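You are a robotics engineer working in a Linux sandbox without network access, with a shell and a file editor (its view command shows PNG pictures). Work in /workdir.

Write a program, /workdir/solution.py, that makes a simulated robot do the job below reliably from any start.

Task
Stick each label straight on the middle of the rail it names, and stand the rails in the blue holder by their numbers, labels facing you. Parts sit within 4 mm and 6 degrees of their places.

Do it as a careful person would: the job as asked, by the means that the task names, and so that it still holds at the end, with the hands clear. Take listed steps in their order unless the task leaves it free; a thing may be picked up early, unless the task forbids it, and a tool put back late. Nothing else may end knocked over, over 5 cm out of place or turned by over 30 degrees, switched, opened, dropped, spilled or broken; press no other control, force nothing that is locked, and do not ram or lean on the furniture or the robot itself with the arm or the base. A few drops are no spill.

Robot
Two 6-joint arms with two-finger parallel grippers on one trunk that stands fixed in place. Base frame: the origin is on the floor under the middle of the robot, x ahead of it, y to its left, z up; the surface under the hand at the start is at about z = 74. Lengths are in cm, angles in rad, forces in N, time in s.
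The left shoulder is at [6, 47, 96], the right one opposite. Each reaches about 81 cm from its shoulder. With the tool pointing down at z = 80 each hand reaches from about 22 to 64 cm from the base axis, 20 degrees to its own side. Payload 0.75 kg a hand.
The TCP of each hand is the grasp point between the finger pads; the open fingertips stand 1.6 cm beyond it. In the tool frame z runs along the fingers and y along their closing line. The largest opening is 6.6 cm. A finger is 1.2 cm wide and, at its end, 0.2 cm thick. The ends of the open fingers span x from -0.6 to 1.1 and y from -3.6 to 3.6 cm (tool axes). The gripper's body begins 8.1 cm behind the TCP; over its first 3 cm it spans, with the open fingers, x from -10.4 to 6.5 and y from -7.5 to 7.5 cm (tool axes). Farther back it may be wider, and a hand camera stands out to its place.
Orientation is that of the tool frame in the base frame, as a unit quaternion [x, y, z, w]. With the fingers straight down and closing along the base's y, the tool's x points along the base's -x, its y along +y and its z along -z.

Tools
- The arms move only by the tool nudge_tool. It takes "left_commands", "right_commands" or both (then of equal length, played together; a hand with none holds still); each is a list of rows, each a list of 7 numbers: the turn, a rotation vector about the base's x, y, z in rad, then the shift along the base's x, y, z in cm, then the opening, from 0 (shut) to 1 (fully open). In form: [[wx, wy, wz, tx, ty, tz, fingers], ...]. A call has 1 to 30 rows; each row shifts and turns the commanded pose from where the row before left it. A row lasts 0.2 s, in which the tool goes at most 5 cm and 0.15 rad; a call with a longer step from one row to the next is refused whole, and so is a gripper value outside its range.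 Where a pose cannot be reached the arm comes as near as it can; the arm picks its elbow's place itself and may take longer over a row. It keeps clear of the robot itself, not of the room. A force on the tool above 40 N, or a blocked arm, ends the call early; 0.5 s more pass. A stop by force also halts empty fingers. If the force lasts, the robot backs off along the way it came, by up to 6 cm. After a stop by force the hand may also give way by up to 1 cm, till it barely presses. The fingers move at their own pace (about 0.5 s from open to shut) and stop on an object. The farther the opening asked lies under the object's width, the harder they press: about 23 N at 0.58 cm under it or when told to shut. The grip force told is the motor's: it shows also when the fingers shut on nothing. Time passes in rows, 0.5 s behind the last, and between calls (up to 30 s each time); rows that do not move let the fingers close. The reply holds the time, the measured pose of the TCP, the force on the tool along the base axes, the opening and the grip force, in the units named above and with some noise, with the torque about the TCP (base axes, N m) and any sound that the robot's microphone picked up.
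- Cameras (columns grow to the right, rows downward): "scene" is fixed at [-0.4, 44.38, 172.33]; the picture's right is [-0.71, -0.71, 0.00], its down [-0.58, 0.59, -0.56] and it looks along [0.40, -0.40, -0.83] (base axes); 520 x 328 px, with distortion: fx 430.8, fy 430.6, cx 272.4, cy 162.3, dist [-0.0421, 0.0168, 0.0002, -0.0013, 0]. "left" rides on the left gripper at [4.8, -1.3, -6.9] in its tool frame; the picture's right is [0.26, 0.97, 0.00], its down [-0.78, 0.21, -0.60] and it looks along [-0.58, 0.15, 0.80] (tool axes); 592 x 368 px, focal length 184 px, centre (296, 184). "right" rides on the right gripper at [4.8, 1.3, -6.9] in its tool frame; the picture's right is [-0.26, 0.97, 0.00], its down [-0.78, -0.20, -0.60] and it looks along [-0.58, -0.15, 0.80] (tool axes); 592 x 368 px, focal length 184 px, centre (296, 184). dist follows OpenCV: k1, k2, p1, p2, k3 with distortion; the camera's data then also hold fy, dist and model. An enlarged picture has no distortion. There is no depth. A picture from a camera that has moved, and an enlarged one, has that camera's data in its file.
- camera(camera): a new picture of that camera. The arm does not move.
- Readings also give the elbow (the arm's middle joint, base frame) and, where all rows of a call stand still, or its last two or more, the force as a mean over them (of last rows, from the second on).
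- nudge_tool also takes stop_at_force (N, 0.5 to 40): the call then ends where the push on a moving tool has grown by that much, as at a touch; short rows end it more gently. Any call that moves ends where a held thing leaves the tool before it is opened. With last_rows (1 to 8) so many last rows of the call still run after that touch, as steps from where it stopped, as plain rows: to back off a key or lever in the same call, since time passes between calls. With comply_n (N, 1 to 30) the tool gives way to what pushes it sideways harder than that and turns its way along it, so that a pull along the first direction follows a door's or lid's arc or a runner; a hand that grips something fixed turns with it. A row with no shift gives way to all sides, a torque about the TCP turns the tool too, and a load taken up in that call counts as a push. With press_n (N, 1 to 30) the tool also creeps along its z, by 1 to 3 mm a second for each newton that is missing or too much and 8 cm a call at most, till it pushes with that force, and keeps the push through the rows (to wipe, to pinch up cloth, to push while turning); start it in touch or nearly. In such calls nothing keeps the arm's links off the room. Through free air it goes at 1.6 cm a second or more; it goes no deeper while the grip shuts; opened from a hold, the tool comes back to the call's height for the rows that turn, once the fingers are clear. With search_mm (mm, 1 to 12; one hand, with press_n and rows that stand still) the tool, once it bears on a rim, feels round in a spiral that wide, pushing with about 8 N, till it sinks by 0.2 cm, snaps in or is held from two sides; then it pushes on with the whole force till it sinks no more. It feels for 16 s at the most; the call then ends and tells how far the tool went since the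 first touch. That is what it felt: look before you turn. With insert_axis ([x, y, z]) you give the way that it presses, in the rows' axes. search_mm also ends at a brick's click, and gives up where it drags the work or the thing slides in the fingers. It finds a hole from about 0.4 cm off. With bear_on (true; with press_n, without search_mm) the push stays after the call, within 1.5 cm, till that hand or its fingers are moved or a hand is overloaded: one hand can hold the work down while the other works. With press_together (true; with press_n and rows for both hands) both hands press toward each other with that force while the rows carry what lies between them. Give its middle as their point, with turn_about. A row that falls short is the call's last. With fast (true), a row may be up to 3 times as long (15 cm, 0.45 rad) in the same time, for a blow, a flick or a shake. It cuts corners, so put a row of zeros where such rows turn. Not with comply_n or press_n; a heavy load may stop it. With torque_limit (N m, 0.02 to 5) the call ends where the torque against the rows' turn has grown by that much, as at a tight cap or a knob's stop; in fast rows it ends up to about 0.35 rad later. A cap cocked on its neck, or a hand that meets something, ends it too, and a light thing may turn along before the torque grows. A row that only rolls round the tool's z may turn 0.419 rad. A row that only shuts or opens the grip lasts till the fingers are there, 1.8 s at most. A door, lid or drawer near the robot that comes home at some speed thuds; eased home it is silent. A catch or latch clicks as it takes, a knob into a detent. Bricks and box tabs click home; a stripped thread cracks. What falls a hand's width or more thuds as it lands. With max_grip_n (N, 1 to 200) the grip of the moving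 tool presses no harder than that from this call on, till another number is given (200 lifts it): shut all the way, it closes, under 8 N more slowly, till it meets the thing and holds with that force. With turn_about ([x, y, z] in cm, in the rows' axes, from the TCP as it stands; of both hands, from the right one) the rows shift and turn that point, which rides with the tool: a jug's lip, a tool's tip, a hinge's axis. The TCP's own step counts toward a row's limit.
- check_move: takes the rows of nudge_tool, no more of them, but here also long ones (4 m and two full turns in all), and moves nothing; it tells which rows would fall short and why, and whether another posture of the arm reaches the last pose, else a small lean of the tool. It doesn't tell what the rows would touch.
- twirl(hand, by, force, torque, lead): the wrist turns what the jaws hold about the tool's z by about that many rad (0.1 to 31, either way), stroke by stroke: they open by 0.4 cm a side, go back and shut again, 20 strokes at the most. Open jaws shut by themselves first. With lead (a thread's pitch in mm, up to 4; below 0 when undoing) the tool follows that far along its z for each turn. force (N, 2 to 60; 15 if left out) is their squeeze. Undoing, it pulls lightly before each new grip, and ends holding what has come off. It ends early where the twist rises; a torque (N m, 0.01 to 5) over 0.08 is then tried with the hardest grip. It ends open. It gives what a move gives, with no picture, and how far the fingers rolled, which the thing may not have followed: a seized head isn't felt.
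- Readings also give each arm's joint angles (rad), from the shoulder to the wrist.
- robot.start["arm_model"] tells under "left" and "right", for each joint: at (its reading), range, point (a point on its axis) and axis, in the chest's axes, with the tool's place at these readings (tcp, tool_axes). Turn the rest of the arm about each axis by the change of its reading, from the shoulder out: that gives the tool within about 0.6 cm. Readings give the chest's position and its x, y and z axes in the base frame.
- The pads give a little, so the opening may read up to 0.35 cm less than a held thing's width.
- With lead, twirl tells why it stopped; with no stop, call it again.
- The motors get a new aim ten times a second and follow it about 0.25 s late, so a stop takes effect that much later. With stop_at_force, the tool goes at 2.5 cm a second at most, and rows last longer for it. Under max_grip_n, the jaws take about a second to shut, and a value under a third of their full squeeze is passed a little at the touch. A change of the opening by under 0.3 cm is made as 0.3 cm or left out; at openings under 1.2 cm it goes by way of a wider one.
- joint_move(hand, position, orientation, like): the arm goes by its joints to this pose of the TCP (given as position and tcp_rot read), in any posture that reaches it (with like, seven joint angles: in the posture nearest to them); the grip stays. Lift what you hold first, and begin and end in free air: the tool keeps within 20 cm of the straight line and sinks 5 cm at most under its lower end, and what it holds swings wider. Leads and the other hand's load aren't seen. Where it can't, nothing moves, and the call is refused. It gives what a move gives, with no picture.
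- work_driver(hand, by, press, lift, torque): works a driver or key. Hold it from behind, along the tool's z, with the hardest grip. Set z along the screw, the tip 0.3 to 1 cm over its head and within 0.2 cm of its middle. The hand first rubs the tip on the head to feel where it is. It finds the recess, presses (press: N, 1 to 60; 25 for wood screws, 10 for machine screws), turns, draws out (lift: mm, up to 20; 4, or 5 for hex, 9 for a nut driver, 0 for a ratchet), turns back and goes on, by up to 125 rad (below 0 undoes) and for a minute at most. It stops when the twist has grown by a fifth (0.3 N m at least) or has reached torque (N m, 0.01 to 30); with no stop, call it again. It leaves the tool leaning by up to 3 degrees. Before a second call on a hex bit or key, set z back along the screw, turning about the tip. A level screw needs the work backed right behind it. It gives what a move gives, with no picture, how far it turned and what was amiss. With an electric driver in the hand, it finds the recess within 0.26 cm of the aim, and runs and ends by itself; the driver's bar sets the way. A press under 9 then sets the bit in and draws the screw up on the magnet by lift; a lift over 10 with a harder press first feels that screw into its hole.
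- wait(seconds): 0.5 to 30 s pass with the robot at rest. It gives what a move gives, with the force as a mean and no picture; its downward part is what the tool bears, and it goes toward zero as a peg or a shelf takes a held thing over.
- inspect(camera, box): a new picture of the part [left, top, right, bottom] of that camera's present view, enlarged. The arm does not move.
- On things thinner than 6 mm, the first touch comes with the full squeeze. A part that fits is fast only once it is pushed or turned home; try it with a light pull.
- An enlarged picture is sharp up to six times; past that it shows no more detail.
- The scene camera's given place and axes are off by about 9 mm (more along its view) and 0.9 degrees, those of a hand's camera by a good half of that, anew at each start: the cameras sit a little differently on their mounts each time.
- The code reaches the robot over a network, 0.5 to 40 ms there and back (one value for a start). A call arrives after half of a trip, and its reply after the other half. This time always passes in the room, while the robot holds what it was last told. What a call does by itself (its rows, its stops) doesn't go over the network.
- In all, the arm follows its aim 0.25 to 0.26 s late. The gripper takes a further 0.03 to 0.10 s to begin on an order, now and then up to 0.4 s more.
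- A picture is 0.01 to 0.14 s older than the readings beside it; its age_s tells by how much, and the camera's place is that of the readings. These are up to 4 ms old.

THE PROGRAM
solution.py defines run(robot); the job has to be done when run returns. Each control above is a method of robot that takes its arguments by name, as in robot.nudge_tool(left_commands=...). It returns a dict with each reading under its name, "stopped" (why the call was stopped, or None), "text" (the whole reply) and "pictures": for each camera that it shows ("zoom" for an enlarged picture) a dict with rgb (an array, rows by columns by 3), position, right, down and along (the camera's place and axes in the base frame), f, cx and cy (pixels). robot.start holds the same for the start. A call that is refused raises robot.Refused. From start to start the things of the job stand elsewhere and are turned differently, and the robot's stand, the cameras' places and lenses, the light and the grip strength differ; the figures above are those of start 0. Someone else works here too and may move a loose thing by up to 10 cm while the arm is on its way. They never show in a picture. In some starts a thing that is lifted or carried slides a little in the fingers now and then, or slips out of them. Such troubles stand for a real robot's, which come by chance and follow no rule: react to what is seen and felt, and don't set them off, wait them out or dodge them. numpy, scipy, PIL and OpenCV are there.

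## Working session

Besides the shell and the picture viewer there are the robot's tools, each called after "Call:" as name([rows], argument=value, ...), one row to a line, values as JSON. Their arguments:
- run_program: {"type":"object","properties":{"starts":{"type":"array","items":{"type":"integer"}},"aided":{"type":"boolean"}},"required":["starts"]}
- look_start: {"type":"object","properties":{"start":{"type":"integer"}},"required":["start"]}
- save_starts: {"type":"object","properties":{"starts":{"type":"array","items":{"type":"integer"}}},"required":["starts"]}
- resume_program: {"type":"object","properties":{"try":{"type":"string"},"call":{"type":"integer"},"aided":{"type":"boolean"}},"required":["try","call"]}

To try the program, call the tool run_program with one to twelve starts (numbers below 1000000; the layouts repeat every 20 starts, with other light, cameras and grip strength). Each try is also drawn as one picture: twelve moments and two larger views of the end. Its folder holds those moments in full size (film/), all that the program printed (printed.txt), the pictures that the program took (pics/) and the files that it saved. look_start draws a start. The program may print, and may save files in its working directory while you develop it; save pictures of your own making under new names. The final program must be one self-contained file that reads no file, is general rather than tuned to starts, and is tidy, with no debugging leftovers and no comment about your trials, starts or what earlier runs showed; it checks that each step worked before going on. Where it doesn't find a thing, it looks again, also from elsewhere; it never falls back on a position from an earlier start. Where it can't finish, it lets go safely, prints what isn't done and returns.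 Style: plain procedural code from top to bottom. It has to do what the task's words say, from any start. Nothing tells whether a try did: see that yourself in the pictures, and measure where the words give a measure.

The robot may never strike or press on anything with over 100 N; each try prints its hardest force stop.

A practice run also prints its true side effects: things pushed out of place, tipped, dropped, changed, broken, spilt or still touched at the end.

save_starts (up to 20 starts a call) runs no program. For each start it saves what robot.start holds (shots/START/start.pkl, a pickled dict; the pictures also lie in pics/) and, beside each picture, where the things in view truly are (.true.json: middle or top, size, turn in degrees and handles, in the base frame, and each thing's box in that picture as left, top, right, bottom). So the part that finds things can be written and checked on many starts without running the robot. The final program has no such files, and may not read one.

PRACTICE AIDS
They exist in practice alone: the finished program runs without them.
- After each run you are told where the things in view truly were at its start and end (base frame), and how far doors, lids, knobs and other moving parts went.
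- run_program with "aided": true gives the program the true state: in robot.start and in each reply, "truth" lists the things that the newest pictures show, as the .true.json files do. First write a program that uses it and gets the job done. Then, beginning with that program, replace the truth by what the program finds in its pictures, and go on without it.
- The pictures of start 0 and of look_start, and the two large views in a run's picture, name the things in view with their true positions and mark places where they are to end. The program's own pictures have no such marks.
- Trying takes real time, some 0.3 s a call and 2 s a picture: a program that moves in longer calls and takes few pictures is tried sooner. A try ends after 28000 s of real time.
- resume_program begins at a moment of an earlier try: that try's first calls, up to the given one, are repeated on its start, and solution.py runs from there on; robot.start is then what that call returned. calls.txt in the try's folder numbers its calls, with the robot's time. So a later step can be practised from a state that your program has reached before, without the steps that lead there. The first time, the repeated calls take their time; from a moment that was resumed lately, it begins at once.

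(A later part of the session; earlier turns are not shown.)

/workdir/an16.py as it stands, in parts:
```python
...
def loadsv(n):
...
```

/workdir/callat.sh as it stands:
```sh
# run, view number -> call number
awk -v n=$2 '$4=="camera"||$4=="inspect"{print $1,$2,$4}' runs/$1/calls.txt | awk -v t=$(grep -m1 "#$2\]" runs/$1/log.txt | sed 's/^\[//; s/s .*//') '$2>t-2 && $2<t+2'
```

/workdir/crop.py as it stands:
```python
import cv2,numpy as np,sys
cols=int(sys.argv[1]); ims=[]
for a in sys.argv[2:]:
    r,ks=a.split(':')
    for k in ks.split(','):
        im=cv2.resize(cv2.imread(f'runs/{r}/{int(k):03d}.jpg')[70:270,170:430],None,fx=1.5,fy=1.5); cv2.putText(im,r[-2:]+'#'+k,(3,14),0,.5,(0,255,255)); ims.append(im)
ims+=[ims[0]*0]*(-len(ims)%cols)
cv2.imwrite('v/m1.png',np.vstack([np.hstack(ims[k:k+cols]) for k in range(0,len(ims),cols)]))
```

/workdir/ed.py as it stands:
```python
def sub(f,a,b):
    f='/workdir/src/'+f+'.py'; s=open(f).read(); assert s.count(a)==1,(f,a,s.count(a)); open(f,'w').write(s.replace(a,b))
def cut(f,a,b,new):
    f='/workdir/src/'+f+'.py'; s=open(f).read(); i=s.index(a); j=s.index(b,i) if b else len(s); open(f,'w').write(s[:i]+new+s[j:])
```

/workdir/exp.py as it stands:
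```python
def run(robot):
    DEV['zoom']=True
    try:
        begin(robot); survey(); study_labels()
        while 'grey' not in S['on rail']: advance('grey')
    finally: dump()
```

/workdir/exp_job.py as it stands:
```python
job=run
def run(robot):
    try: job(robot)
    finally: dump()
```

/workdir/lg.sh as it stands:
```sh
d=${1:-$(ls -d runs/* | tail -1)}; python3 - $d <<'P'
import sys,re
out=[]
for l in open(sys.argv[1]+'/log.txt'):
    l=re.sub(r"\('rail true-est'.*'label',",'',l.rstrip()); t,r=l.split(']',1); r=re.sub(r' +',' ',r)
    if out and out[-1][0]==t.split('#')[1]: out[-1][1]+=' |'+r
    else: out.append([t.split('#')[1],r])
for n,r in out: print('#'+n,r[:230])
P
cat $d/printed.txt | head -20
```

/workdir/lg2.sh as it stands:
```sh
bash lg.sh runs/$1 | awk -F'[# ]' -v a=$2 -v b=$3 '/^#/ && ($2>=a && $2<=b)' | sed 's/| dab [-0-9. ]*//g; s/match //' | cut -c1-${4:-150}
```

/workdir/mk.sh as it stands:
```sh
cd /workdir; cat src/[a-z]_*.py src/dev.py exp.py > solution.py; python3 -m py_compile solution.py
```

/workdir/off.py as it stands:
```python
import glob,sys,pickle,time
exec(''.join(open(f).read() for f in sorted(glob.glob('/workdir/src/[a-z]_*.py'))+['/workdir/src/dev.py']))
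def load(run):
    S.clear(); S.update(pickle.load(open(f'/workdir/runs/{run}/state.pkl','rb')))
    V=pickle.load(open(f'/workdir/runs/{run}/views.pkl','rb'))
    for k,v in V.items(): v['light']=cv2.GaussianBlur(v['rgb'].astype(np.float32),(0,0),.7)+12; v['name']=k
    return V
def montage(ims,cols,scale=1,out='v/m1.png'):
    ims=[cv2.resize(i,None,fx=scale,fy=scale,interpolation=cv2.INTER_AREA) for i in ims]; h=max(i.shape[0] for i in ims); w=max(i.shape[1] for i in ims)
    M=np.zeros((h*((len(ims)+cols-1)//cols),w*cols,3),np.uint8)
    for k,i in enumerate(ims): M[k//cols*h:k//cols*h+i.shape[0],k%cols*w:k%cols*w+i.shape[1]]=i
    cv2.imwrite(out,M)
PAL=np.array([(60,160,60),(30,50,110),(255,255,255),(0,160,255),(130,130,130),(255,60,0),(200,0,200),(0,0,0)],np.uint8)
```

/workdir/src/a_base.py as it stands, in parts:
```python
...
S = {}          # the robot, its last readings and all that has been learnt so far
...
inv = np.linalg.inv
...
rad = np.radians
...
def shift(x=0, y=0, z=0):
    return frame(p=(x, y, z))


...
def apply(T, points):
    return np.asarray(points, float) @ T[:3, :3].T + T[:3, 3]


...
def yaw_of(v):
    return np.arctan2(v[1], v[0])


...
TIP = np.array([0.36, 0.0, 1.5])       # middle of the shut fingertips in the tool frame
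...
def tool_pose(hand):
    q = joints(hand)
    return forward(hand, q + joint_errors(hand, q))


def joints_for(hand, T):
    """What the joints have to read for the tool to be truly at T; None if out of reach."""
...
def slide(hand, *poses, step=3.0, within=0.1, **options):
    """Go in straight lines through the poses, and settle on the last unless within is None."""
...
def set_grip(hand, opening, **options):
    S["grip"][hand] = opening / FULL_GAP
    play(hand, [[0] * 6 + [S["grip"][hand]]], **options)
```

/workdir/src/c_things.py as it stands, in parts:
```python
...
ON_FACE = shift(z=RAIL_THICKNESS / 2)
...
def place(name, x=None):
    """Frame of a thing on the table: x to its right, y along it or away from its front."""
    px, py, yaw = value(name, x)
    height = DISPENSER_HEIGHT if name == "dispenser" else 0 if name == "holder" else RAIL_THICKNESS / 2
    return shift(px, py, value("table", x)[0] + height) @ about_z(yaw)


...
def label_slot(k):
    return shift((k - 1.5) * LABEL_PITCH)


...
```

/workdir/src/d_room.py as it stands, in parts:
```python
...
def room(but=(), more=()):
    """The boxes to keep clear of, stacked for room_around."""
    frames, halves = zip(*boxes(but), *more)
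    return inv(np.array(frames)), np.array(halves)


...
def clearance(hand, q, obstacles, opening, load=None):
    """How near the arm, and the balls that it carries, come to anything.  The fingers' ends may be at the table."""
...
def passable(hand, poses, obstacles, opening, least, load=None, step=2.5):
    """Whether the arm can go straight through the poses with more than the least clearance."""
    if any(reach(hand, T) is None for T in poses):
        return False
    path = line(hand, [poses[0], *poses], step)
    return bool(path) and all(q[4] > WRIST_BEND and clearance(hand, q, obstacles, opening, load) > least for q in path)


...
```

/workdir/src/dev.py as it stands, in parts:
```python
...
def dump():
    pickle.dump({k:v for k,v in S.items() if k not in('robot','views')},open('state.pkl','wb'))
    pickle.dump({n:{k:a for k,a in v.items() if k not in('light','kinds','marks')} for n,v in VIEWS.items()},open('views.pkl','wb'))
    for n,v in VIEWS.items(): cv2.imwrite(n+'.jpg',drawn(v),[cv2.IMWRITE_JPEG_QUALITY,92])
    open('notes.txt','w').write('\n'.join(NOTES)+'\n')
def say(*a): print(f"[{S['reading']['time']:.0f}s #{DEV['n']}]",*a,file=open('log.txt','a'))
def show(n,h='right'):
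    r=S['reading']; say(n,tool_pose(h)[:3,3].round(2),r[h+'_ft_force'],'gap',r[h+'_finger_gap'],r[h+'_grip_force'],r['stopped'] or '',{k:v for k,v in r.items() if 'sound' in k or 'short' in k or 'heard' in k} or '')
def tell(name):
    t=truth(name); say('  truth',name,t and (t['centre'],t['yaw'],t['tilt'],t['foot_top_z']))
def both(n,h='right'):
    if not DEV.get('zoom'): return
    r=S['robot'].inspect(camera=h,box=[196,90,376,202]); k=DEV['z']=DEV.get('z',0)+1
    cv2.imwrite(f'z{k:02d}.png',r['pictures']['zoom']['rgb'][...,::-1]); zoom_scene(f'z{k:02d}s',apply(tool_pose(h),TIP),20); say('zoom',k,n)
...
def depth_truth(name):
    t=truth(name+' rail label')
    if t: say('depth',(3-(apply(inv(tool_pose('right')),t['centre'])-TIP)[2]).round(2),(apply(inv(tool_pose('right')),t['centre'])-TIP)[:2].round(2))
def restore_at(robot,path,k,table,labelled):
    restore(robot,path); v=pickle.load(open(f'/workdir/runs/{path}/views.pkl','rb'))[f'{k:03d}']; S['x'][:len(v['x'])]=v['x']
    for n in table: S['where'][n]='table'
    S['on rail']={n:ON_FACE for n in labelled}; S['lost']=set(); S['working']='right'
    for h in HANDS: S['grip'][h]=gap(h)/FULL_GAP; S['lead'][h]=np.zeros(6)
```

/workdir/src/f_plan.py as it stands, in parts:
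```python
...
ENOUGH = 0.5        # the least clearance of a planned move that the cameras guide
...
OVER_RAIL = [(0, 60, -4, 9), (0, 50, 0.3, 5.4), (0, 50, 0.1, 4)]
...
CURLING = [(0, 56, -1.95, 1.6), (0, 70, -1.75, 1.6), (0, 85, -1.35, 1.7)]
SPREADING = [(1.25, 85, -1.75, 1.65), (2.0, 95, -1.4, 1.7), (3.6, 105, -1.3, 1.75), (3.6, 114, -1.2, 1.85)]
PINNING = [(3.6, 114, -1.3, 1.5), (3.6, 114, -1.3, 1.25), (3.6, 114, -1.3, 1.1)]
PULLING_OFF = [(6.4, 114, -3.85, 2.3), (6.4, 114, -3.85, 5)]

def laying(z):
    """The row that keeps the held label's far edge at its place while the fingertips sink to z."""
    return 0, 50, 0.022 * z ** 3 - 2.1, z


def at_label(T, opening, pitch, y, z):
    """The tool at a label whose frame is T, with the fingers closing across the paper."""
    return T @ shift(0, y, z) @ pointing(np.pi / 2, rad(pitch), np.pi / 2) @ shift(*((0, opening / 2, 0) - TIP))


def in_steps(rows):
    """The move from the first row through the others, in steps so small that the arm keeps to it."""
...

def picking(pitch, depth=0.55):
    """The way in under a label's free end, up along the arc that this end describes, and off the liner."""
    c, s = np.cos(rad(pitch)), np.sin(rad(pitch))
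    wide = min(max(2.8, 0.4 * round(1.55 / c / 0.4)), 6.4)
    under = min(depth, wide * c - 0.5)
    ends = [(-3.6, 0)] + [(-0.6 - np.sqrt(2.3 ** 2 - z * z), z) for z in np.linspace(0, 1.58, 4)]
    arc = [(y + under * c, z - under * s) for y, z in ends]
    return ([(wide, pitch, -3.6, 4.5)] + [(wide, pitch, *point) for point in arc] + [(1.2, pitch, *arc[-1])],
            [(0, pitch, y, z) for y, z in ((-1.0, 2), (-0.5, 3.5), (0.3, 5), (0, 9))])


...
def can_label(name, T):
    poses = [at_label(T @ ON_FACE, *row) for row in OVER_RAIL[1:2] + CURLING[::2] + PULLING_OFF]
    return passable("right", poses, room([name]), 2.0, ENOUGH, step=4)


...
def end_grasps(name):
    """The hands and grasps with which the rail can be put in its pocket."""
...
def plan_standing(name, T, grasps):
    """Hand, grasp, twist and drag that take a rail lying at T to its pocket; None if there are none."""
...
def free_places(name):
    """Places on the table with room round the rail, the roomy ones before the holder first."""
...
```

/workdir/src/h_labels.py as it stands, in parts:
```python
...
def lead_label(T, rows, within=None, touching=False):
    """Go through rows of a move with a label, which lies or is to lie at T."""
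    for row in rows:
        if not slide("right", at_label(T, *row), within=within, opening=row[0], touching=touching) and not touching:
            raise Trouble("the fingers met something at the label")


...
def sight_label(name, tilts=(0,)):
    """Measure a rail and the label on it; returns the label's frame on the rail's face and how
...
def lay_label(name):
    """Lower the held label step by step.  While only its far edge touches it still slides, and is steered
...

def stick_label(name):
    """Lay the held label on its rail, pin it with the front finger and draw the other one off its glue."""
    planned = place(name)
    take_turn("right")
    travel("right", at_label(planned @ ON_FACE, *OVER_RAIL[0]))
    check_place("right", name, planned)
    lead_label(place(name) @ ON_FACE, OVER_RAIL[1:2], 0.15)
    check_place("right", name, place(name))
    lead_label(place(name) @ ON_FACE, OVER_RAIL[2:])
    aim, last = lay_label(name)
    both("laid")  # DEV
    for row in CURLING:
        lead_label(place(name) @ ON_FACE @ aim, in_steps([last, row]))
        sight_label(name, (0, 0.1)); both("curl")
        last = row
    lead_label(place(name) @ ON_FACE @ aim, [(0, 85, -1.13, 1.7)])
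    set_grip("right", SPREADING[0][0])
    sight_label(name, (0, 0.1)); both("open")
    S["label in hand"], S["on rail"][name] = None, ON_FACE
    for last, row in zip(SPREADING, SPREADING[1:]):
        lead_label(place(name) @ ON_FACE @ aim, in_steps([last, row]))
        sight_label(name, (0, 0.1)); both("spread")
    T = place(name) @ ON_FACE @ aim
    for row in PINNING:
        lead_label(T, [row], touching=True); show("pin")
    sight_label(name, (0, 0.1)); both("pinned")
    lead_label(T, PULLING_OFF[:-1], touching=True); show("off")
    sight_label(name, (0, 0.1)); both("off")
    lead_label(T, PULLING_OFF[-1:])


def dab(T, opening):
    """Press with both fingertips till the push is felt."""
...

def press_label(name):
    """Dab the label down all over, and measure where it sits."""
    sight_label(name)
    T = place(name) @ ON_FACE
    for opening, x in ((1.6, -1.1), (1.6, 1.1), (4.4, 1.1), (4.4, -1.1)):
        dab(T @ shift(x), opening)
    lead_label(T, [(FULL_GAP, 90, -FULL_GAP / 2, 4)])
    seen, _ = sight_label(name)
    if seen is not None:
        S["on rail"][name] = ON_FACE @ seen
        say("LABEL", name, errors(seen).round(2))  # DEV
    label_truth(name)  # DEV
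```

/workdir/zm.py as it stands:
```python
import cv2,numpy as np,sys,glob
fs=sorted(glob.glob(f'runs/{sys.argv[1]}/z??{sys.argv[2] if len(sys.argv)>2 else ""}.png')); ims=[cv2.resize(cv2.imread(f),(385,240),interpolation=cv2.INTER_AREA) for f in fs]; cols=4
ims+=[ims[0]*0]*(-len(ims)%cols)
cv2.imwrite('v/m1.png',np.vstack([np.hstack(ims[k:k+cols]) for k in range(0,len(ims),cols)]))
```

View /workdir/v/m1.png

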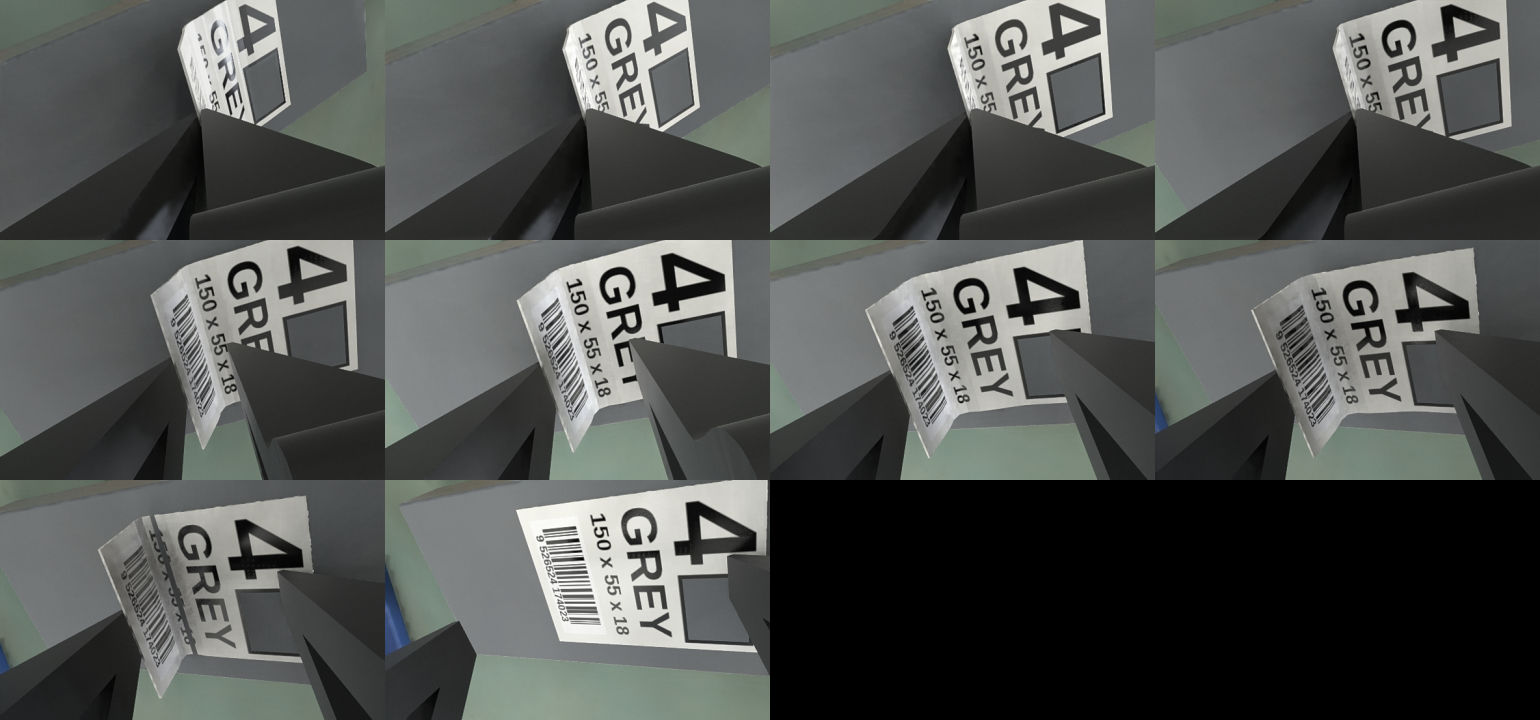

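```bash
cd /workdir && cat > an30.py <<'E'
from an16 import *
import off
for n in (21,22,29,31,38):
  loadsv(n)
  for name in ('grey','oak','white'):
    gs=end_grasps(name); out=[]
    for T in free_places(name)[:400]:
        face=T@ON_FACE; poses=[at_label(face,*row) for row in (OVER_RAIL[1],CURLING[0],(2,90,-1,0))]
        if passable('right',poses,room([name]),2.0,ENOUGH,step=4) and (p:=plan_standing(name,T,gs)):
            r=[]
            for pitch in (100,107,114):
                q=joints_for('right',at_label(face,6,pitch,-3.5,6*np.sin(rad(pitch-90)))); r.append('-' if q is None else f"{q[4]:.1f}/{clearance('right',q,room([name]),2):.1f}")
            out.append(f"({T[0,3]:.0f},{T[1,3]:.0f},{np.degrees(yaw_of(T[:2,1])):.0f} {' '.join(r)})")
    print(n,name,len(out),*out[::max(1,len(out)//3)][:3])
    S['where'][name]='holder'
E
OMP_NUM_THREADS=1 python3 an30.py
```

```text
21 grey 40 (28,-24,-90 0.4/3.0 0.4/3.3 0.4/3.1) (32,-21,-90 0.5/3.0 0.5/3.3 0.5/3.5) (32,-18,-105 0.5/3.0 0.4/3.3 0.3/3.5)
21 oak 21 (28,-24,-105 0.4/3.0 0.3/3.2 0.3/3.0) (30,-27,-105 0.4/3.0 0.3/3.3 0.3/3.3) (30,-24,-120 0.4/3.0 0.2/3.3 -)
21 white 25 (28,-24,-90 0.4/3.0 0.4/3.3 0.4/3.1) (26,-27,-90 0.4/3.0 - 0.4/3.0) (32,-21,-90 0.5/2.6 0.5/2.5 0.5/2.5)
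22 grey 114 (32,-24,-90 0.5/3.0 - 0.4/3.5) (32,-24,-150 0.4/3.0 0.2/3.3 0.1/3.5) (28,-18,-75 0.5/3.0 - 0.5/3.5)
22 oak 118 (32,-24,-90 0.5/3.0 - 0.4/3.5) (28,-21,-90 0.4/3.0 0.4/3.2 0.4/3.0) (28,-27,-60 0.5/3.0 0.6/3.3 0.6/3.5)
22 white 133 (32,-24,-90 0.5/3.0 - 0.4/3.5) (36,-24,-90 0.6/2.7 - 0.5/2.6) (28,-33,-75 0.4/3.0 0.5/3.3 0.6/3.5)
29 grey 31 (28,-27,-90 0.4/3.0 0.4/3.3 0.4/3.1) (30,-24,-90 0.5/3.0 - 0.4/3.5) (30,-21,-75 0.6/3.0 0.5/3.3 0.6/3.5)
29 oak 36 (28,-27,-90 0.4/3.0 0.4/3.3 0.4/3.1) (26,-27,-75 - 0.5/3.2 0.5/3.0) (28,-21,-75 0.5/3.0 0.5/3.3 0.5/3.5)
29 white 35 (28,-27,-90 0.4/3.0 0.4/3.3 0.4/3.1) (30,-27,-75 - 0.5/3.3 0.6/3.5) (28,-21,-60 0.6/3.0 0.6/3.3 0.7/3.5)
31 grey 15 (30,-27,-75 - 0.5/3.3 0.6/3.5) (26,-24,-75 0.5/3.0 0.4/3.3 0.5/3.1) (32,-27,-105 0.4/3.0 0.4/3.3 0.3/3.5)
31 oak 18 (28,-27,-105 0.4/3.0 0.3/3.3 0.3/3.0) (30,-24,-105 0.4/3.0 0.3/3.3 0.3/3.4) (28,-24,-90 0.4/3.0 - 0.4/3.1)
31 white 5 (28,-27,-105 0.4/3.0 0.3/3.3 0.3/3.0) (26,-27,-90 0.4/3.0 - 0.4/3.0) (30,-27,-105 0.4/3.0 0.3/3.3 0.3/3.4)
38 grey 122 (32,-24,-90 0.5/3.0 0.5/3.2 0.5/3.5) (32,-27,-135 0.4/3.0 0.2/3.2 0.1/3.5) (30,-30,-105 0.4/3.0 0.3/3.2 0.3/3.4)
38 oak 114 (32,-24,-90 0.5/3.0 0.5/3.2 0.5/3.5) (34,-21,-120 0.5/3.0 0.3/3.2 0.2/3.5) (34,-33,-90 0.5/3.0 0.5/3.2 0.6/3.5)
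38 white 122 (32,-24,-120 0.4/3.0 0.3/3.2 0.2/3.5) (36,-30,-90 0.5/3.0 - 0.6/3.2) (28,-36,-105 0.3/3.0 0.3/3.2 0.4/3.0)
```

```bash
cd /workdir && cp src/f_plan.py /tmp/f.py; for p in 110 106; do sed "s/, 114, /, $p, /g" /tmp/f.py > src/f_plan.py; echo $p; OMP_NUM_THREADS=1 python3 an18.py 0 20 | cut -d' ' -f1,6- | grep -E '#R|#L|NONE' ; done; cp /tmp/f.py src/f_plan.py; grep -E "pin |off " runs/047_start77/log.txt
```

```text
110
11 gre:R#R*r0 oak:R#R*r0 whi:LR#R*r0.5 wal:R#*r0.5  36s
106
[203s #43] pin [ 30.29 -23.71  78.12] [-0.6, -1.5, 4.6] gap 3.66 0.0  
[204s #43] pin [ 30.39 -23.55  78.11] [-5.7, -6.9, 11.9] gap 3.63 0.1  
[204s #43] pin [ 30.55 -23.44  78.07] [-5.3, -3.8, 14.7] gap 3.57 0.0  
[208s #44] off [ 31.68 -22.94  78.65] [-4.5, -4.0, 12.5] gap 6.36 0.0  
```

```bash
cd /workdir && cat > /tmp/e.py <<'E'
from ed import *
cut('f_plan','SPREADING = ','\n\ndef laying','''OPENING = [(0, 85, -1.1, 1.7), (1.25, 85, -1.72, 1.65)]
''')
sub('f_plan','def at_label(','''def spreading(opening):
    """The rows that open the fingers over the curled label, and the row in which the front one touches it."""
    touch = 0.34 * opening + 0.15
    return [(2.0, 95, -1.4, 1.7), (opening, 102, -1.35, 1.65), (opening, 110, -1.35, touch + 0.45)], (opening, 110, -1.4, touch)


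def at_label(''')
sub('f_plan','OVER_RAIL[1:2] + CURLING[::2] + PULLING_OFF','OVER_RAIL[1:2] + CURLING[::2] + [spreading(4)[1]]')
cut('h_labels','    aim, last = lay_label(name)','def press_label','''    aim, last = lay_label(name)
    bend_label(name, aim, [last, *CURLING])
    lead_label(place(name) @ ON_FACE @ aim, OPENING[:1])
    set_grip("right", OPENING[1][0])
    S["label in hand"], S["on rail"][name] = None, ON_FACE
    opening = np.clip(0.4 * round((3.5 - aim[1, 3]) / 0.4), 2.4, 4.0)
    rows, pinning = spreading(opening)
    bend_label(name, aim, [OPENING[1], *rows])
    press(at_label(place(name) @ ON_FACE @ aim, *pinning))
    slide("right", shift(z=-0.1) @ tool_pose("right") @ shift(y=opening / 2 - 3.2), opening=6.4, within=None, touching=True)
    show("off"); sight_label(name, (0, 0.1))  # DEV
    slide("right", shift(z=2.5) @ tool_pose("right"), within=None)


''')
sub('h_labels','def stick_label(name):','''def bend_label(name, aim, rows):
    """Go through rows with a label that has taken hold, following the rail if it is drawn along."""
    for pair in zip(rows, rows[1:]):
        lead_label(place(name) @ ON_FACE @ aim, in_steps(pair))
        sight_label(name, (0, 0.1))


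def press(G):
    """From just over a pose in which the right hand touches, go down till the push is felt."""
    free = S["reading"]["right_ft_force"][2]
    for z in (0.25, 0.05, -0.1, -0.25, -0.4):
        slide("right", shift(z=z) @ G, within=None, touching=True)
        if S["reading"]["stopped"] or (z < 0 and S["reading"]["right_ft_force"][2] > free + 6):
            break
    say("dab", z, free, S["reading"]["right_ft_force"][2])  # DEV


def stick_label(name):''')
sub('h_labels','''    for opening, x in ((1.6, -1.1), (1.6, 1.1), (4.4, 1.1), (4.4, -1.1)):
        dab(T @ shift(x), opening)
''','''    lead_label(T, [(1.2, 90, -0.6, 2)])
    for opening, x in ((1.2, 0), (2.8, 0), (4.8, 1.1), (4.8, -1.1)):
        lead_label(T @ shift(x), [(opening, 90, -opening / 2, z) for z in (1.0, 0.6)])
        press(at_label(T @ shift(x), opening, 90, -opening / 2, 0))
        slide("right", shift(z=1.2) @ tool_pose("right"), within=None)
''')
sub('f_plan','depth=0.55','depth=0.48')
E
PYTHONPATH=. python3 /tmp/e.py; cp exp_job.py exp.py; bash mk.sh; bash lg2.sh 044_start75 52 62 150; python3 crop.py 4 044_start75:57,58,59,60,61,62,63,64
```

```text
#52  standing [-0.08 -0.1 0.07 -0.01 -0. 0. ] 101 0.99 | carry oak left [36. -9.]
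#53  check oak [ 0.22 -0.15 -0. ]
#54  check oak [ 0. -0.04 0. ] | shut [46.03 21.98 76.08] [1.5, 1.0, 2.5] gap 5.43 32.8
#55  slip [ 0.08 -0.02 -0.27 -0. 0. -0.01]
#56  slip [ 0.07 -0.07 -0.29 -0. 0. -0.01]
#57  check oak [ 0.1 0.02 -0. ] | short {65: 0} | pick oak 65
#58  check dispenser [-0.01 -0.01 0. ]
#59  check dispenser [ 0.01 -0.02 0. ]
#60  depth 0.93 [0.45 1.24] | oak [0.91 0.26] [9. 0.] 0.27
#61  check oak [ 0.07 -0.24 0. ]
#62  check oak [-0.09 -0.05 -0.01]
```

View /workdir/v/m1.png

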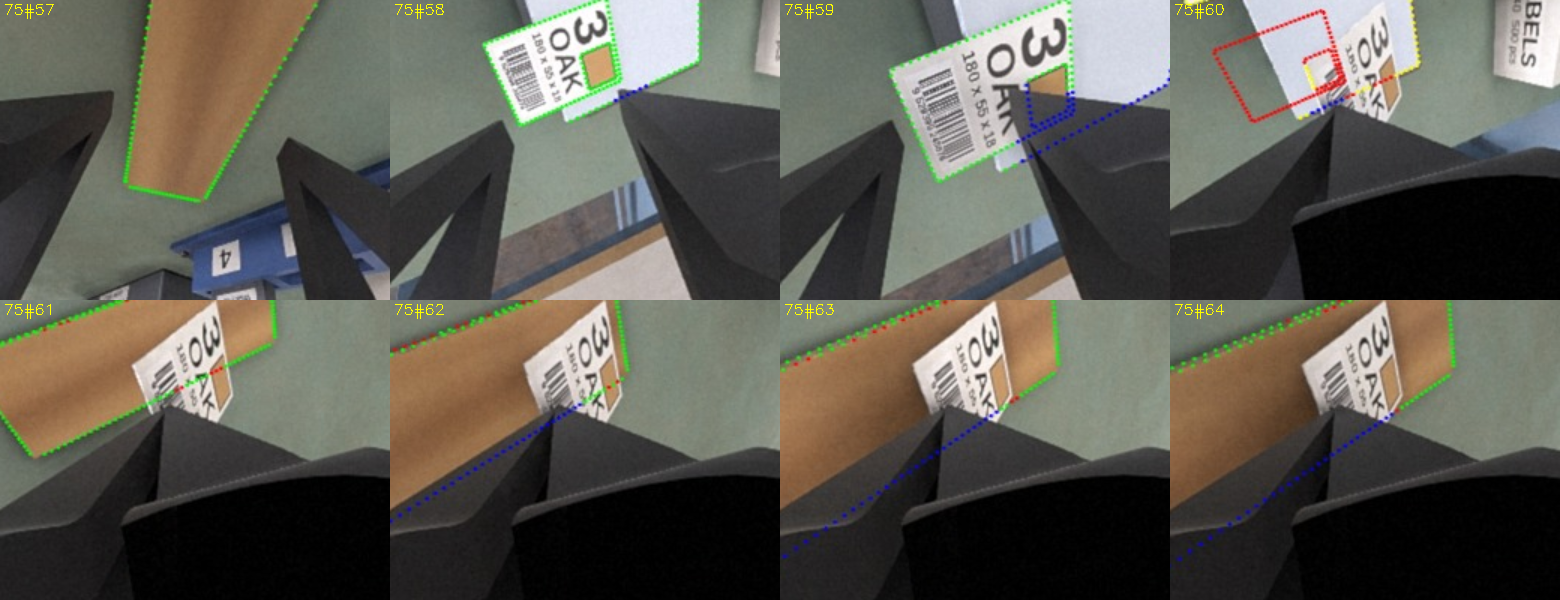

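```bash
cd /workdir && bash lg2.sh 044_start75 63 78 130; python3 - <<'E'
import pickle,cv2,numpy as np
V=pickle.load(open('runs/044_start75/views.pkl','rb'))
ims=[]
for k in (29,60,69,70,71,72,73,74):
    im=cv2.resize(V[f'{k:03d}']['rgb'][85:185,215:345,::-1],None,fx=3,fy=3,interpolation=cv2.INTER_CUBIC); cv2.putText(im,str(k),(3,14),0,.5,(0,255,255)); ims.append(im)
cv2.imwrite('v/m1.png',np.vstack([np.hstack(ims[:4]),np.hstack(ims[4:])]))
E
```

```text
#63  oak [0.2 1.44] [-2. 35.2] 0.62 | tip [-0.13 -0.97 3.44] [-0.12, 0.99, 3.4])
#64  oak [-0.05 1.6 ] [-0.1 23.4] 0.87 | tip [-0.21 -1.01 3.18] [-0.26, 0.96, 3.1])
#65  oak [-0.02 -0.96] [ 1.1 24.7] 0.93 | tip [ 0.07 -3.06 2.53] [0.02, -1.17, 2.5])
#66  oak [-0.11 -0.48] [-0. 18.3] 0.96 | tip [ 0.03 -2.45 1.83] [0.02, -0.36, 2.0])
#67  oak [0.18 0.2 ] [-0.2 4.1] 0.98 | tip [ 0.22 -1.94 1.12] [0.24, 0.21, 1.6])
#68  oak [0.18 0.19] [-0.5 4.1] 0.98 | tip [ 0.27 -1.86 1.18] [0.15, 0.26, 1.7]) | aim [ 0.08 -0.07 -0.01]
#69  oak [0.19 0.2 ] [-0.6 3.9] 0.98 | tip [ 0.28 -1.94 0.79] [0.1, 0.17, 1.5])
#70  tip [ 0.18 -3.32 1.15] [0.27, 0.65, 1.8])
#71  tip [ 1.05 -4.57 2.27] [0.23, 0.79, 2.4]) 
#72  tip [-0.26 -3.32 4.23] [-1.99, 0.36, 4.3]) | TRUE label on rail [2.02 0.04 4.3 ] -190.0 62 [76.1, 82.2] rail [31.8, -6.6, 74.
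#74  standing [-0.09 0. -0.14 -0.05 0. 0.03] 23 0.59
#75  standing [ 0.29 -0.16 0.44 0.06 -0. -0. ] 42 0.29
#76  standing [ 0.42 0.46 -0.04 -0.01 0. -0.02] 36 0.51
#77  standing [ 0.03 -0. 0.04 -0. -0. 0. ] 27 0.64
#78  standing [ 0.05 0.21 0.11 0.04 0. -0. ] 74 0.49
```

View /workdir/v/m1.png

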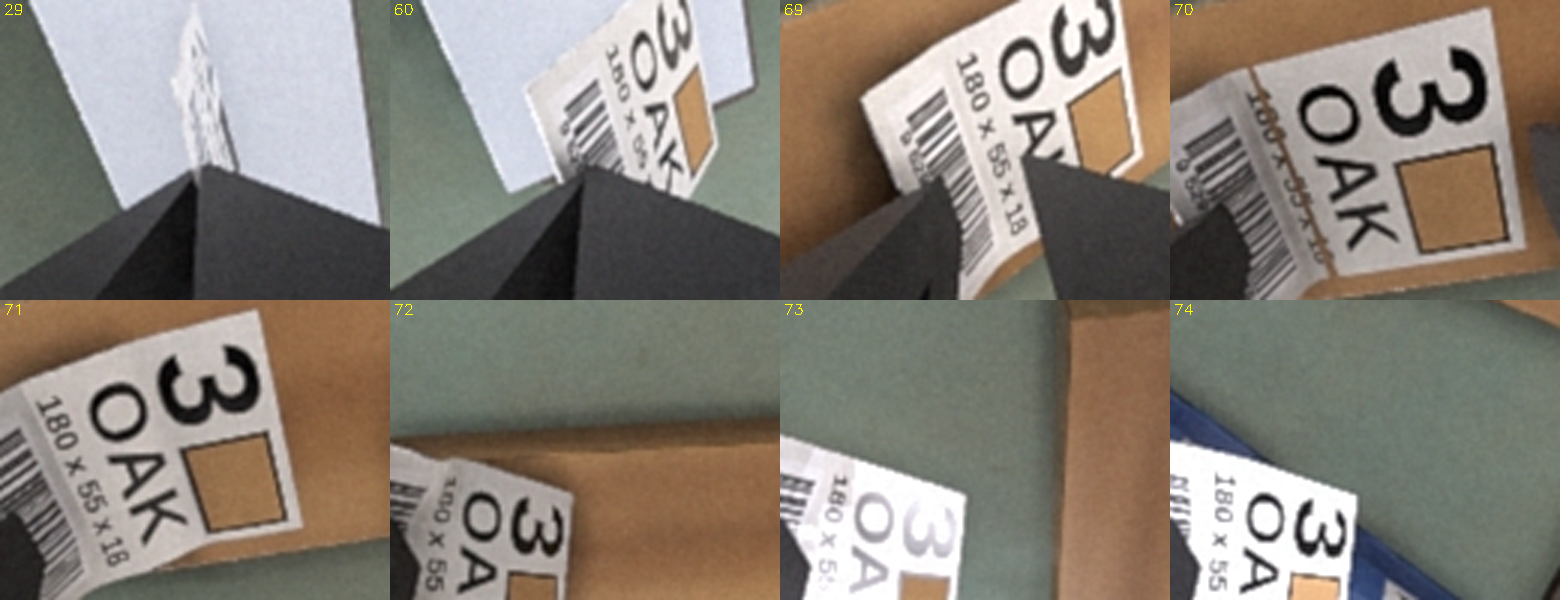

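```bash
cd /workdir && bash callat.sh 044_start75 59; bash callat.sh 044_start75 60; a=$(bash callat.sh 044_start75 59 | tail -1 | cut -d' ' -f1); sed -n "$((a)),$((a+24))p" runs/044_start75/calls.txt | cut -c1-70
```

```text
295 339.1 camera
313 355.3 camera
295 339.1 s camera
296 339.9 s nudge_tool
297 340.6 s nudge_tool
298 341.4 s nudge_tool
299 342.1 s nudge_tool
300 342.8 s nudge_tool
301 343.5 s nudge_tool
302 344.2 s nudge_tool
303 344.9 s nudge_tool
304 345.6 s nudge_tool
305 346.8 s nudge_tool
306 348.0 s nudge_tool
307 349.2 s nudge_tool
308 350.4 s nudge_tool
309 351.6 s nudge_tool
310 352.9 s nudge_tool
311 353.8 s nudge_tool
312 355.3 s nudge_tool
313 355.3 s camera
314 356.3 s wait
315 364.3 s nudge_tool
316 370.8 s nudge_tool
317 371.9 s nudge_tool
318 372.6 s nudge_tool
319 373.3 s nudge_tool
```

```bash
cd /workdir && cat > exp.py <<'E'
def run(robot):
    restore_at(robot,'044_start75',59,['oak','white','walnut'],['grey']); DEV['zoom']=True
    show('a'); both('before'); set_grip('right',0); both('shut'); show('b'); dump()
E
bash mk.sh
```

```text
(no output)
```

Call:
resume_program(try="044_start75", call=310, aided=true)

```text
start 75: the program ran to its end; ended at 355 s after 7 calls; force stops 0; side effects: lb label oak is still touched; picture: runs/048_start75/film.png
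truly, at the start (base frame, cm): walnut rail middle [38.2, 10.9, 74.9], turned -69.0 degrees; walnut rail label middle [53.5, -46.1, 81.6], turned -85.0 degrees; white rail middle [52.8, 35.5, 74.9], turned -64.0 degrees; white rail label middle [52.4, -34.1, 81.6], turned -85.0 degrees; oak rail middle [46.0, 22.5, 74.9], turned -88.0 degrees; oak rail label middle [54.0, -52.0, 81.6], turned -85.0 degrees; grey rail middle [35.9, -14.4, 74.9], turned 74.0 degrees; grey rail label middle [52.9, -40.1, 81.6], turned -85.0 degrees; labelling leaflet middle [73.0, 2.5, 87.3], turned -94.0 degrees
truly, at the end (base frame, cm): walnut rail middle [38.2, 10.9, 74.9], turned -69.0 degrees; walnut rail label middle [53.5, -46.1, 81.6], turned -85.0 degrees; white rail middle [52.8, 35.5, 74.9], turned -64.0 degrees; white rail label middle [52.4, -34.1, 81.6], turned -85.0 degrees; oak rail middle [36.1, -8.7, 74.9], turned 30.0 degrees; oak rail label middle [54.6, -52.1, 82.7], turned -84.0 degrees; grey rail middle [52.0, -18.7, 82.3], turned 90.0 degrees; grey rail label middle [51.0, -18.7, 82.3], turned -90.0 degrees; part label dispenser middle [57.3, -42.7, 77.7], turned -85.0 degrees; label roll box middle [83.0, -54.0, 77.5], turned -85.0 degrees
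```

```bash
cd /workdir && cat runs/048*/log.txt; python3 zm.py 048_start75 '*'
```

```text
[354s #0] a [ 51.62 -53.06  84.24] [8.6, -0.9, -2.6] gap 1.23 0.1  
[354s #0] zoom 1 before
[355s #0] zoom 2 shut
[355s #0] b [ 51.58 -53.04  84.17] [6.3, -2.1, -0.8] gap 0.0 27.9  
```

View /workdir/v/m1.png

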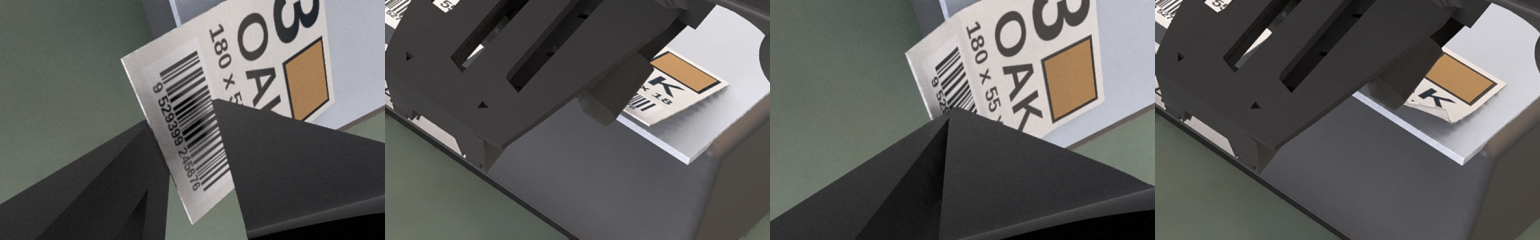

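```bash
cd /workdir && cat > exp.py <<'E'
def run(robot):
    restore_at(robot,'044_start75',59,['oak','white','walnut'],['grey']); DEV['zoom']=True
    G=tool_pose('right')
    for o in (0.8,0.4,0):
        slide('right',G@shift(y=(o-1.2)/2),within=None,opening=o); show(o); both('shut')
    slide('right',shift(z=1)@tool_pose('right'),tool_pose('right')@shift(0,3,-5),within=None); both('up'); depth_truth('oak'); dump()
E
bash mk.sh
```

```text
(no output)
```

Call:
resume_program(try="044_start75", call=310, aided=true)

```text
start 75: the program ran to its end; ended at 359 s after 15 calls; force stops 0; side effects: none; picture: runs/049_start75/film.png
truly, at the start (base frame, cm): walnut rail middle [38.2, 10.9, 74.9], turned -69.0 degrees; walnut rail label middle [53.5, -46.1, 81.6], turned -85.0 degrees; white rail middle [52.8, 35.5, 74.9], turned -64.0 degrees; white rail label middle [52.4, -34.1, 81.6], turned -85.0 degrees; oak rail middle [46.0, 22.5, 74.9], turned -88.0 degrees; oak rail label middle [54.0, -52.0, 81.6], turned -85.0 degrees; grey rail middle [35.9, -14.4, 74.9], turned 74.0 degrees; grey rail label middle [52.9, -40.1, 81.6], turned -85.0 degrees; labelling leaflet middle [73.0, 2.5, 87.3], turned -94.0 degrees
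truly, at the end (base frame, cm): walnut rail middle [38.2, 10.9, 74.9], turned -69.0 degrees; walnut rail label middle [53.4, -46.1, 81.5], turned -85.0 degrees; white rail middle [52.8, 35.5, 74.9], turned -64.0 degrees; white rail label middle [52.3, -34.1, 81.6], turned -85.0 degrees; oak rail middle [36.1, -8.7, 74.9], turned 30.0 degrees; oak rail label middle [57.4, -52.0, 81.6], turned -83.0 degrees; grey rail middle [52.0, -18.7, 82.3], turned 90.0 degrees; grey rail label middle [51.0, -18.7, 82.3], turned -90.0 degrees; part label dispenser middle [57.3, -42.7, 77.7], turned -85.0 degrees; label roll box middle [83.0, -54.0, 77.5], turned -85.0 degrees
```

```bash
cd /workdir && grep -v zoom runs/049*/log.txt; python3 zm.py 049_start75
```

```text
[355s #0] 0.8 [ 51.34 -52.93  84.49] [8.3, -0.8, -3.2] gap 0.84 0.0  
[356s #0] 0.4 [ 51.18 -53.25  84.3 ] [3.0, -0.5, 0.6] gap 0.39 0.0  
[357s #0] 0 [ 50.88 -53.25  84.04] [3.7, -0.1, 2.1] gap 0.0 25.7  
[358s #0] depth -5.3 [0.28 2.41]
```

View /workdir/v/m1.png

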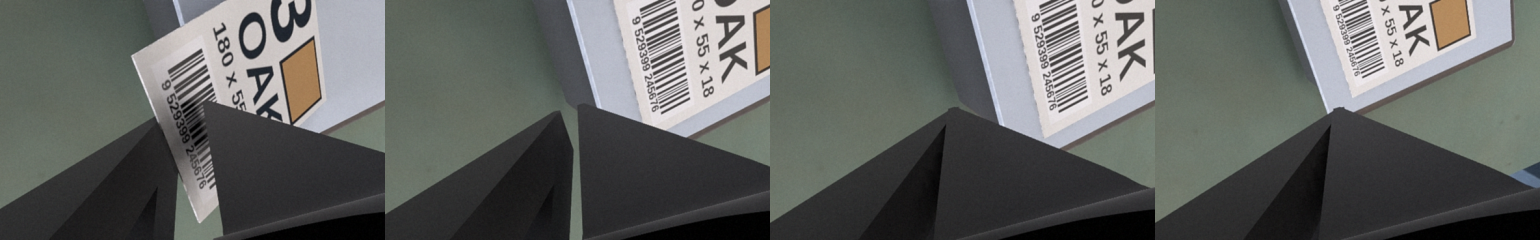

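```bash
cd /workdir && cat > exp.py <<'E'
def run(robot):
    restore_at(robot,'044_start75',59,['oak','white','walnut'],['grey']); DEV['zoom']=True
    G=tool_pose('right'); T=place('dispenser')@label_slot(3); say(apply(inv(T)@G,TIP-(0,.6,0)),picking(65,.55)[0][-1]); tell('oak rail label')
    S['grip']['right']=0; slide('right',G@shift(y=-0.6),within=None); show(0); both('shut'); tell('oak rail label')
    slide("right", *[at_label(T, *row) for row in picking(65)[1]], within=None); both('up'); depth_truth('oak'); dump()
E
bash mk.sh
```

```text
(no output)
```

Call:
resume_program(try="044_start75", call=310, aided=true)

```text
start 75: the program ran to its end; ended at 360 s after 11 calls; force stops 0; side effects: lb label oak is still touched; picture: runs/050_start75/film.png
truly, at the start (base frame, cm): walnut rail middle [38.2, 10.9, 74.9], turned -69.0 degrees; walnut rail label middle [53.5, -46.1, 81.6], turned -85.0 degrees; white rail middle [52.8, 35.5, 74.9], turned -64.0 degrees; white rail label middle [52.4, -34.1, 81.6], turned -85.0 degrees; oak rail middle [46.0, 22.5, 74.9], turned -88.0 degrees; oak rail label middle [54.0, -52.0, 81.6], turned -85.0 degrees; grey rail middle [35.9, -14.4, 74.9], turned 74.0 degrees; grey rail label middle [52.9, -40.1, 81.6], turned -85.0 degrees; labelling leaflet middle [73.0, 2.5, 87.3], turned -94.0 degrees
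truly, at the end (base frame, cm): walnut rail middle [38.2, 10.9, 74.9], turned -69.0 degrees; walnut rail label middle [53.4, -46.1, 81.5], turned -85.0 degrees; white rail middle [52.8, 35.5, 74.9], turned -64.0 degrees; white rail label middle [52.3, -34.1, 81.5], turned -85.0 degrees; oak rail middle [36.1, -8.7, 74.9], turned 30.0 degrees; oak rail label middle [55.7, -51.6, 89.0], turned -82.0 degrees; grey rail middle [52.0, -18.7, 82.3], turned 90.0 degrees; grey rail label middle [51.0, -18.7, 82.3], turned -90.0 degrees; part label dispenser middle [57.3, -42.7, 77.7], turned -85.0 degrees; label roll box middle [83.0, -54.0, 77.5], turned -85.0 degrees
```

```bash
cd /workdir && grep -v zoom runs/050*/log.txt; python3 zm.py 050_start75
```

```text
[354s #0] [ 0.171 -2.024  1.085] (1.2, 65, np.float64(-2.038966549304709), np.float64(1.0815307171298425))
[354s #0]   truth oak rail label ([54.5, -52.1, 82.5], -83.0, 19, [81.5, 83.5])
[356s #0] 0 [ 50.98 -53.17  84.37] [7.8, -1.3, -3.6] gap 0.0 28.3  
[356s #0]   truth oak rail label ([54.1, -52.0, 82.5], -82.0, 16, [81.5, 83.6])
[359s #0] depth 0.7 [0.67 1.27]
```

View /workdir/v/m1.png

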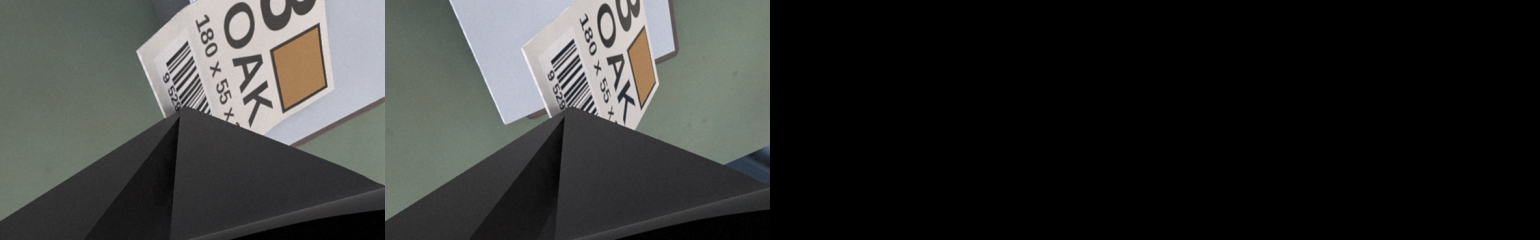

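```bash
cd /workdir && grep -h "def picking" -A9 src_old3/f_plan.py | head -12; ls runs/043_start64 | grep -v jpg; cat > exp.py <<'E'
def run(robot):
    restore_at(robot,'044_start75',59,['oak','white','walnut'],['grey']); DEV['zoom']=True
    T=place('dispenser')@label_slot(3)
    lead_label(T,in_steps([(1.2,65,-2.04,1.08),(1.2,65,-1.75,2.3)])); both('x'); tell('oak rail label')
    set_grip('right',0); both('shut'); tell('oak rail label')
    slide("right", *[at_label(T, *row) for row in picking(65)[1][1:]], within=None); both('up'); depth_truth('oak'); dump()
E
bash mk.sh
```

```text
def picking(pitch):
    """The way in under a label's free end, up along the arc that this end describes, and off the liner."""
    c, s = np.cos(rad(pitch)), np.sin(rad(pitch))
    wide = min(max(2.8, 0.4 * round(1.55 / c / 0.4)), 6.4)
    under = min(PK['under'], wide * c - 0.5)
    rises = np.linspace(0, 2.25 * np.sin(PK['top']), 4)
    ends = [(-3.6, 0)] + [(PK['R'] - np.sqrt(PK['R'] ** 2 - z * z) - 0.6 - PK['r'], z) for z in rises]
    arc = [(y + under * c, z - under * s) for y, z in ends]
    return ([(wide, pitch, -3.6, 4.5)] + [(wide, pitch, *point) for point in arc] + [(1.2, pitch, *arc[-1])],
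            [(0, pitch, y, z) for y, z in ((-1.0, 2), (-0.5, 3.5), (0.3, 5), (0, 9))])
calls.txt
film
film.png
log.txt
notes.txt
pics
printed.txt
solution.py
state.pkl
views.pkl
```

Call:
resume_program(try="044_start75", call=310, aided=true)

```text
start 75: the program ran to its end; ended at 362 s after 17 calls; force stops 0; side effects: lb label oak is still touched; picture: runs/051_start75/film.png
truly, at the start (base frame, cm): walnut rail middle [38.2, 10.9, 74.9], turned -69.0 degrees; walnut rail label middle [53.5, -46.1, 81.6], turned -85.0 degrees; white rail middle [52.8, 35.5, 74.9], turned -64.0 degrees; white rail label middle [52.4, -34.1, 81.6], turned -85.0 degrees; oak rail middle [46.0, 22.5, 74.9], turned -88.0 degrees; oak rail label middle [54.0, -52.0, 81.6], turned -85.0 degrees; grey rail middle [35.9, -14.4, 74.9], turned 74.0 degrees; grey rail label middle [52.9, -40.1, 81.6], turned -85.0 degrees; labelling leaflet middle [73.0, 2.5, 87.3], turned -94.0 degrees
truly, at the end (base frame, cm): walnut rail middle [38.2, 10.9, 74.9], turned -69.0 degrees; walnut rail label middle [53.5, -46.1, 81.6], turned -85.0 degrees; white rail middle [52.8, 35.5, 74.9], turned -64.0 degrees; white rail label middle [52.4, -34.1, 81.6], turned -85.0 degrees; oak rail middle [36.1, -8.7, 74.9], turned 30.0 degrees; oak rail label middle [55.3, -51.8, 88.4], turned -85.0 degrees; grey rail middle [52.0, -18.7, 82.3], turned 90.0 degrees; grey rail label middle [51.0, -18.7, 82.3], turned -90.0 degrees; part label dispenser middle [57.3, -42.7, 77.7], turned -85.0 degrees; label roll box middle [83.0, -54.0, 77.5], turned -85.0 degrees
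```

```bash
cd /workdir && grep -v zoom runs/051*/log.txt; python3 zm.py 051_start75
```

```text
[357s #0]   truth oak rail label ([54.5, -52.0, 83.1], -84.0, 32, [81.5, 84.7])
[359s #0]   truth oak rail label ([54.9, -52.0, 83.1], -85.0, 29, [81.5, 84.7])
[361s #0] depth 0.42 [0.36 0.3 ]
```

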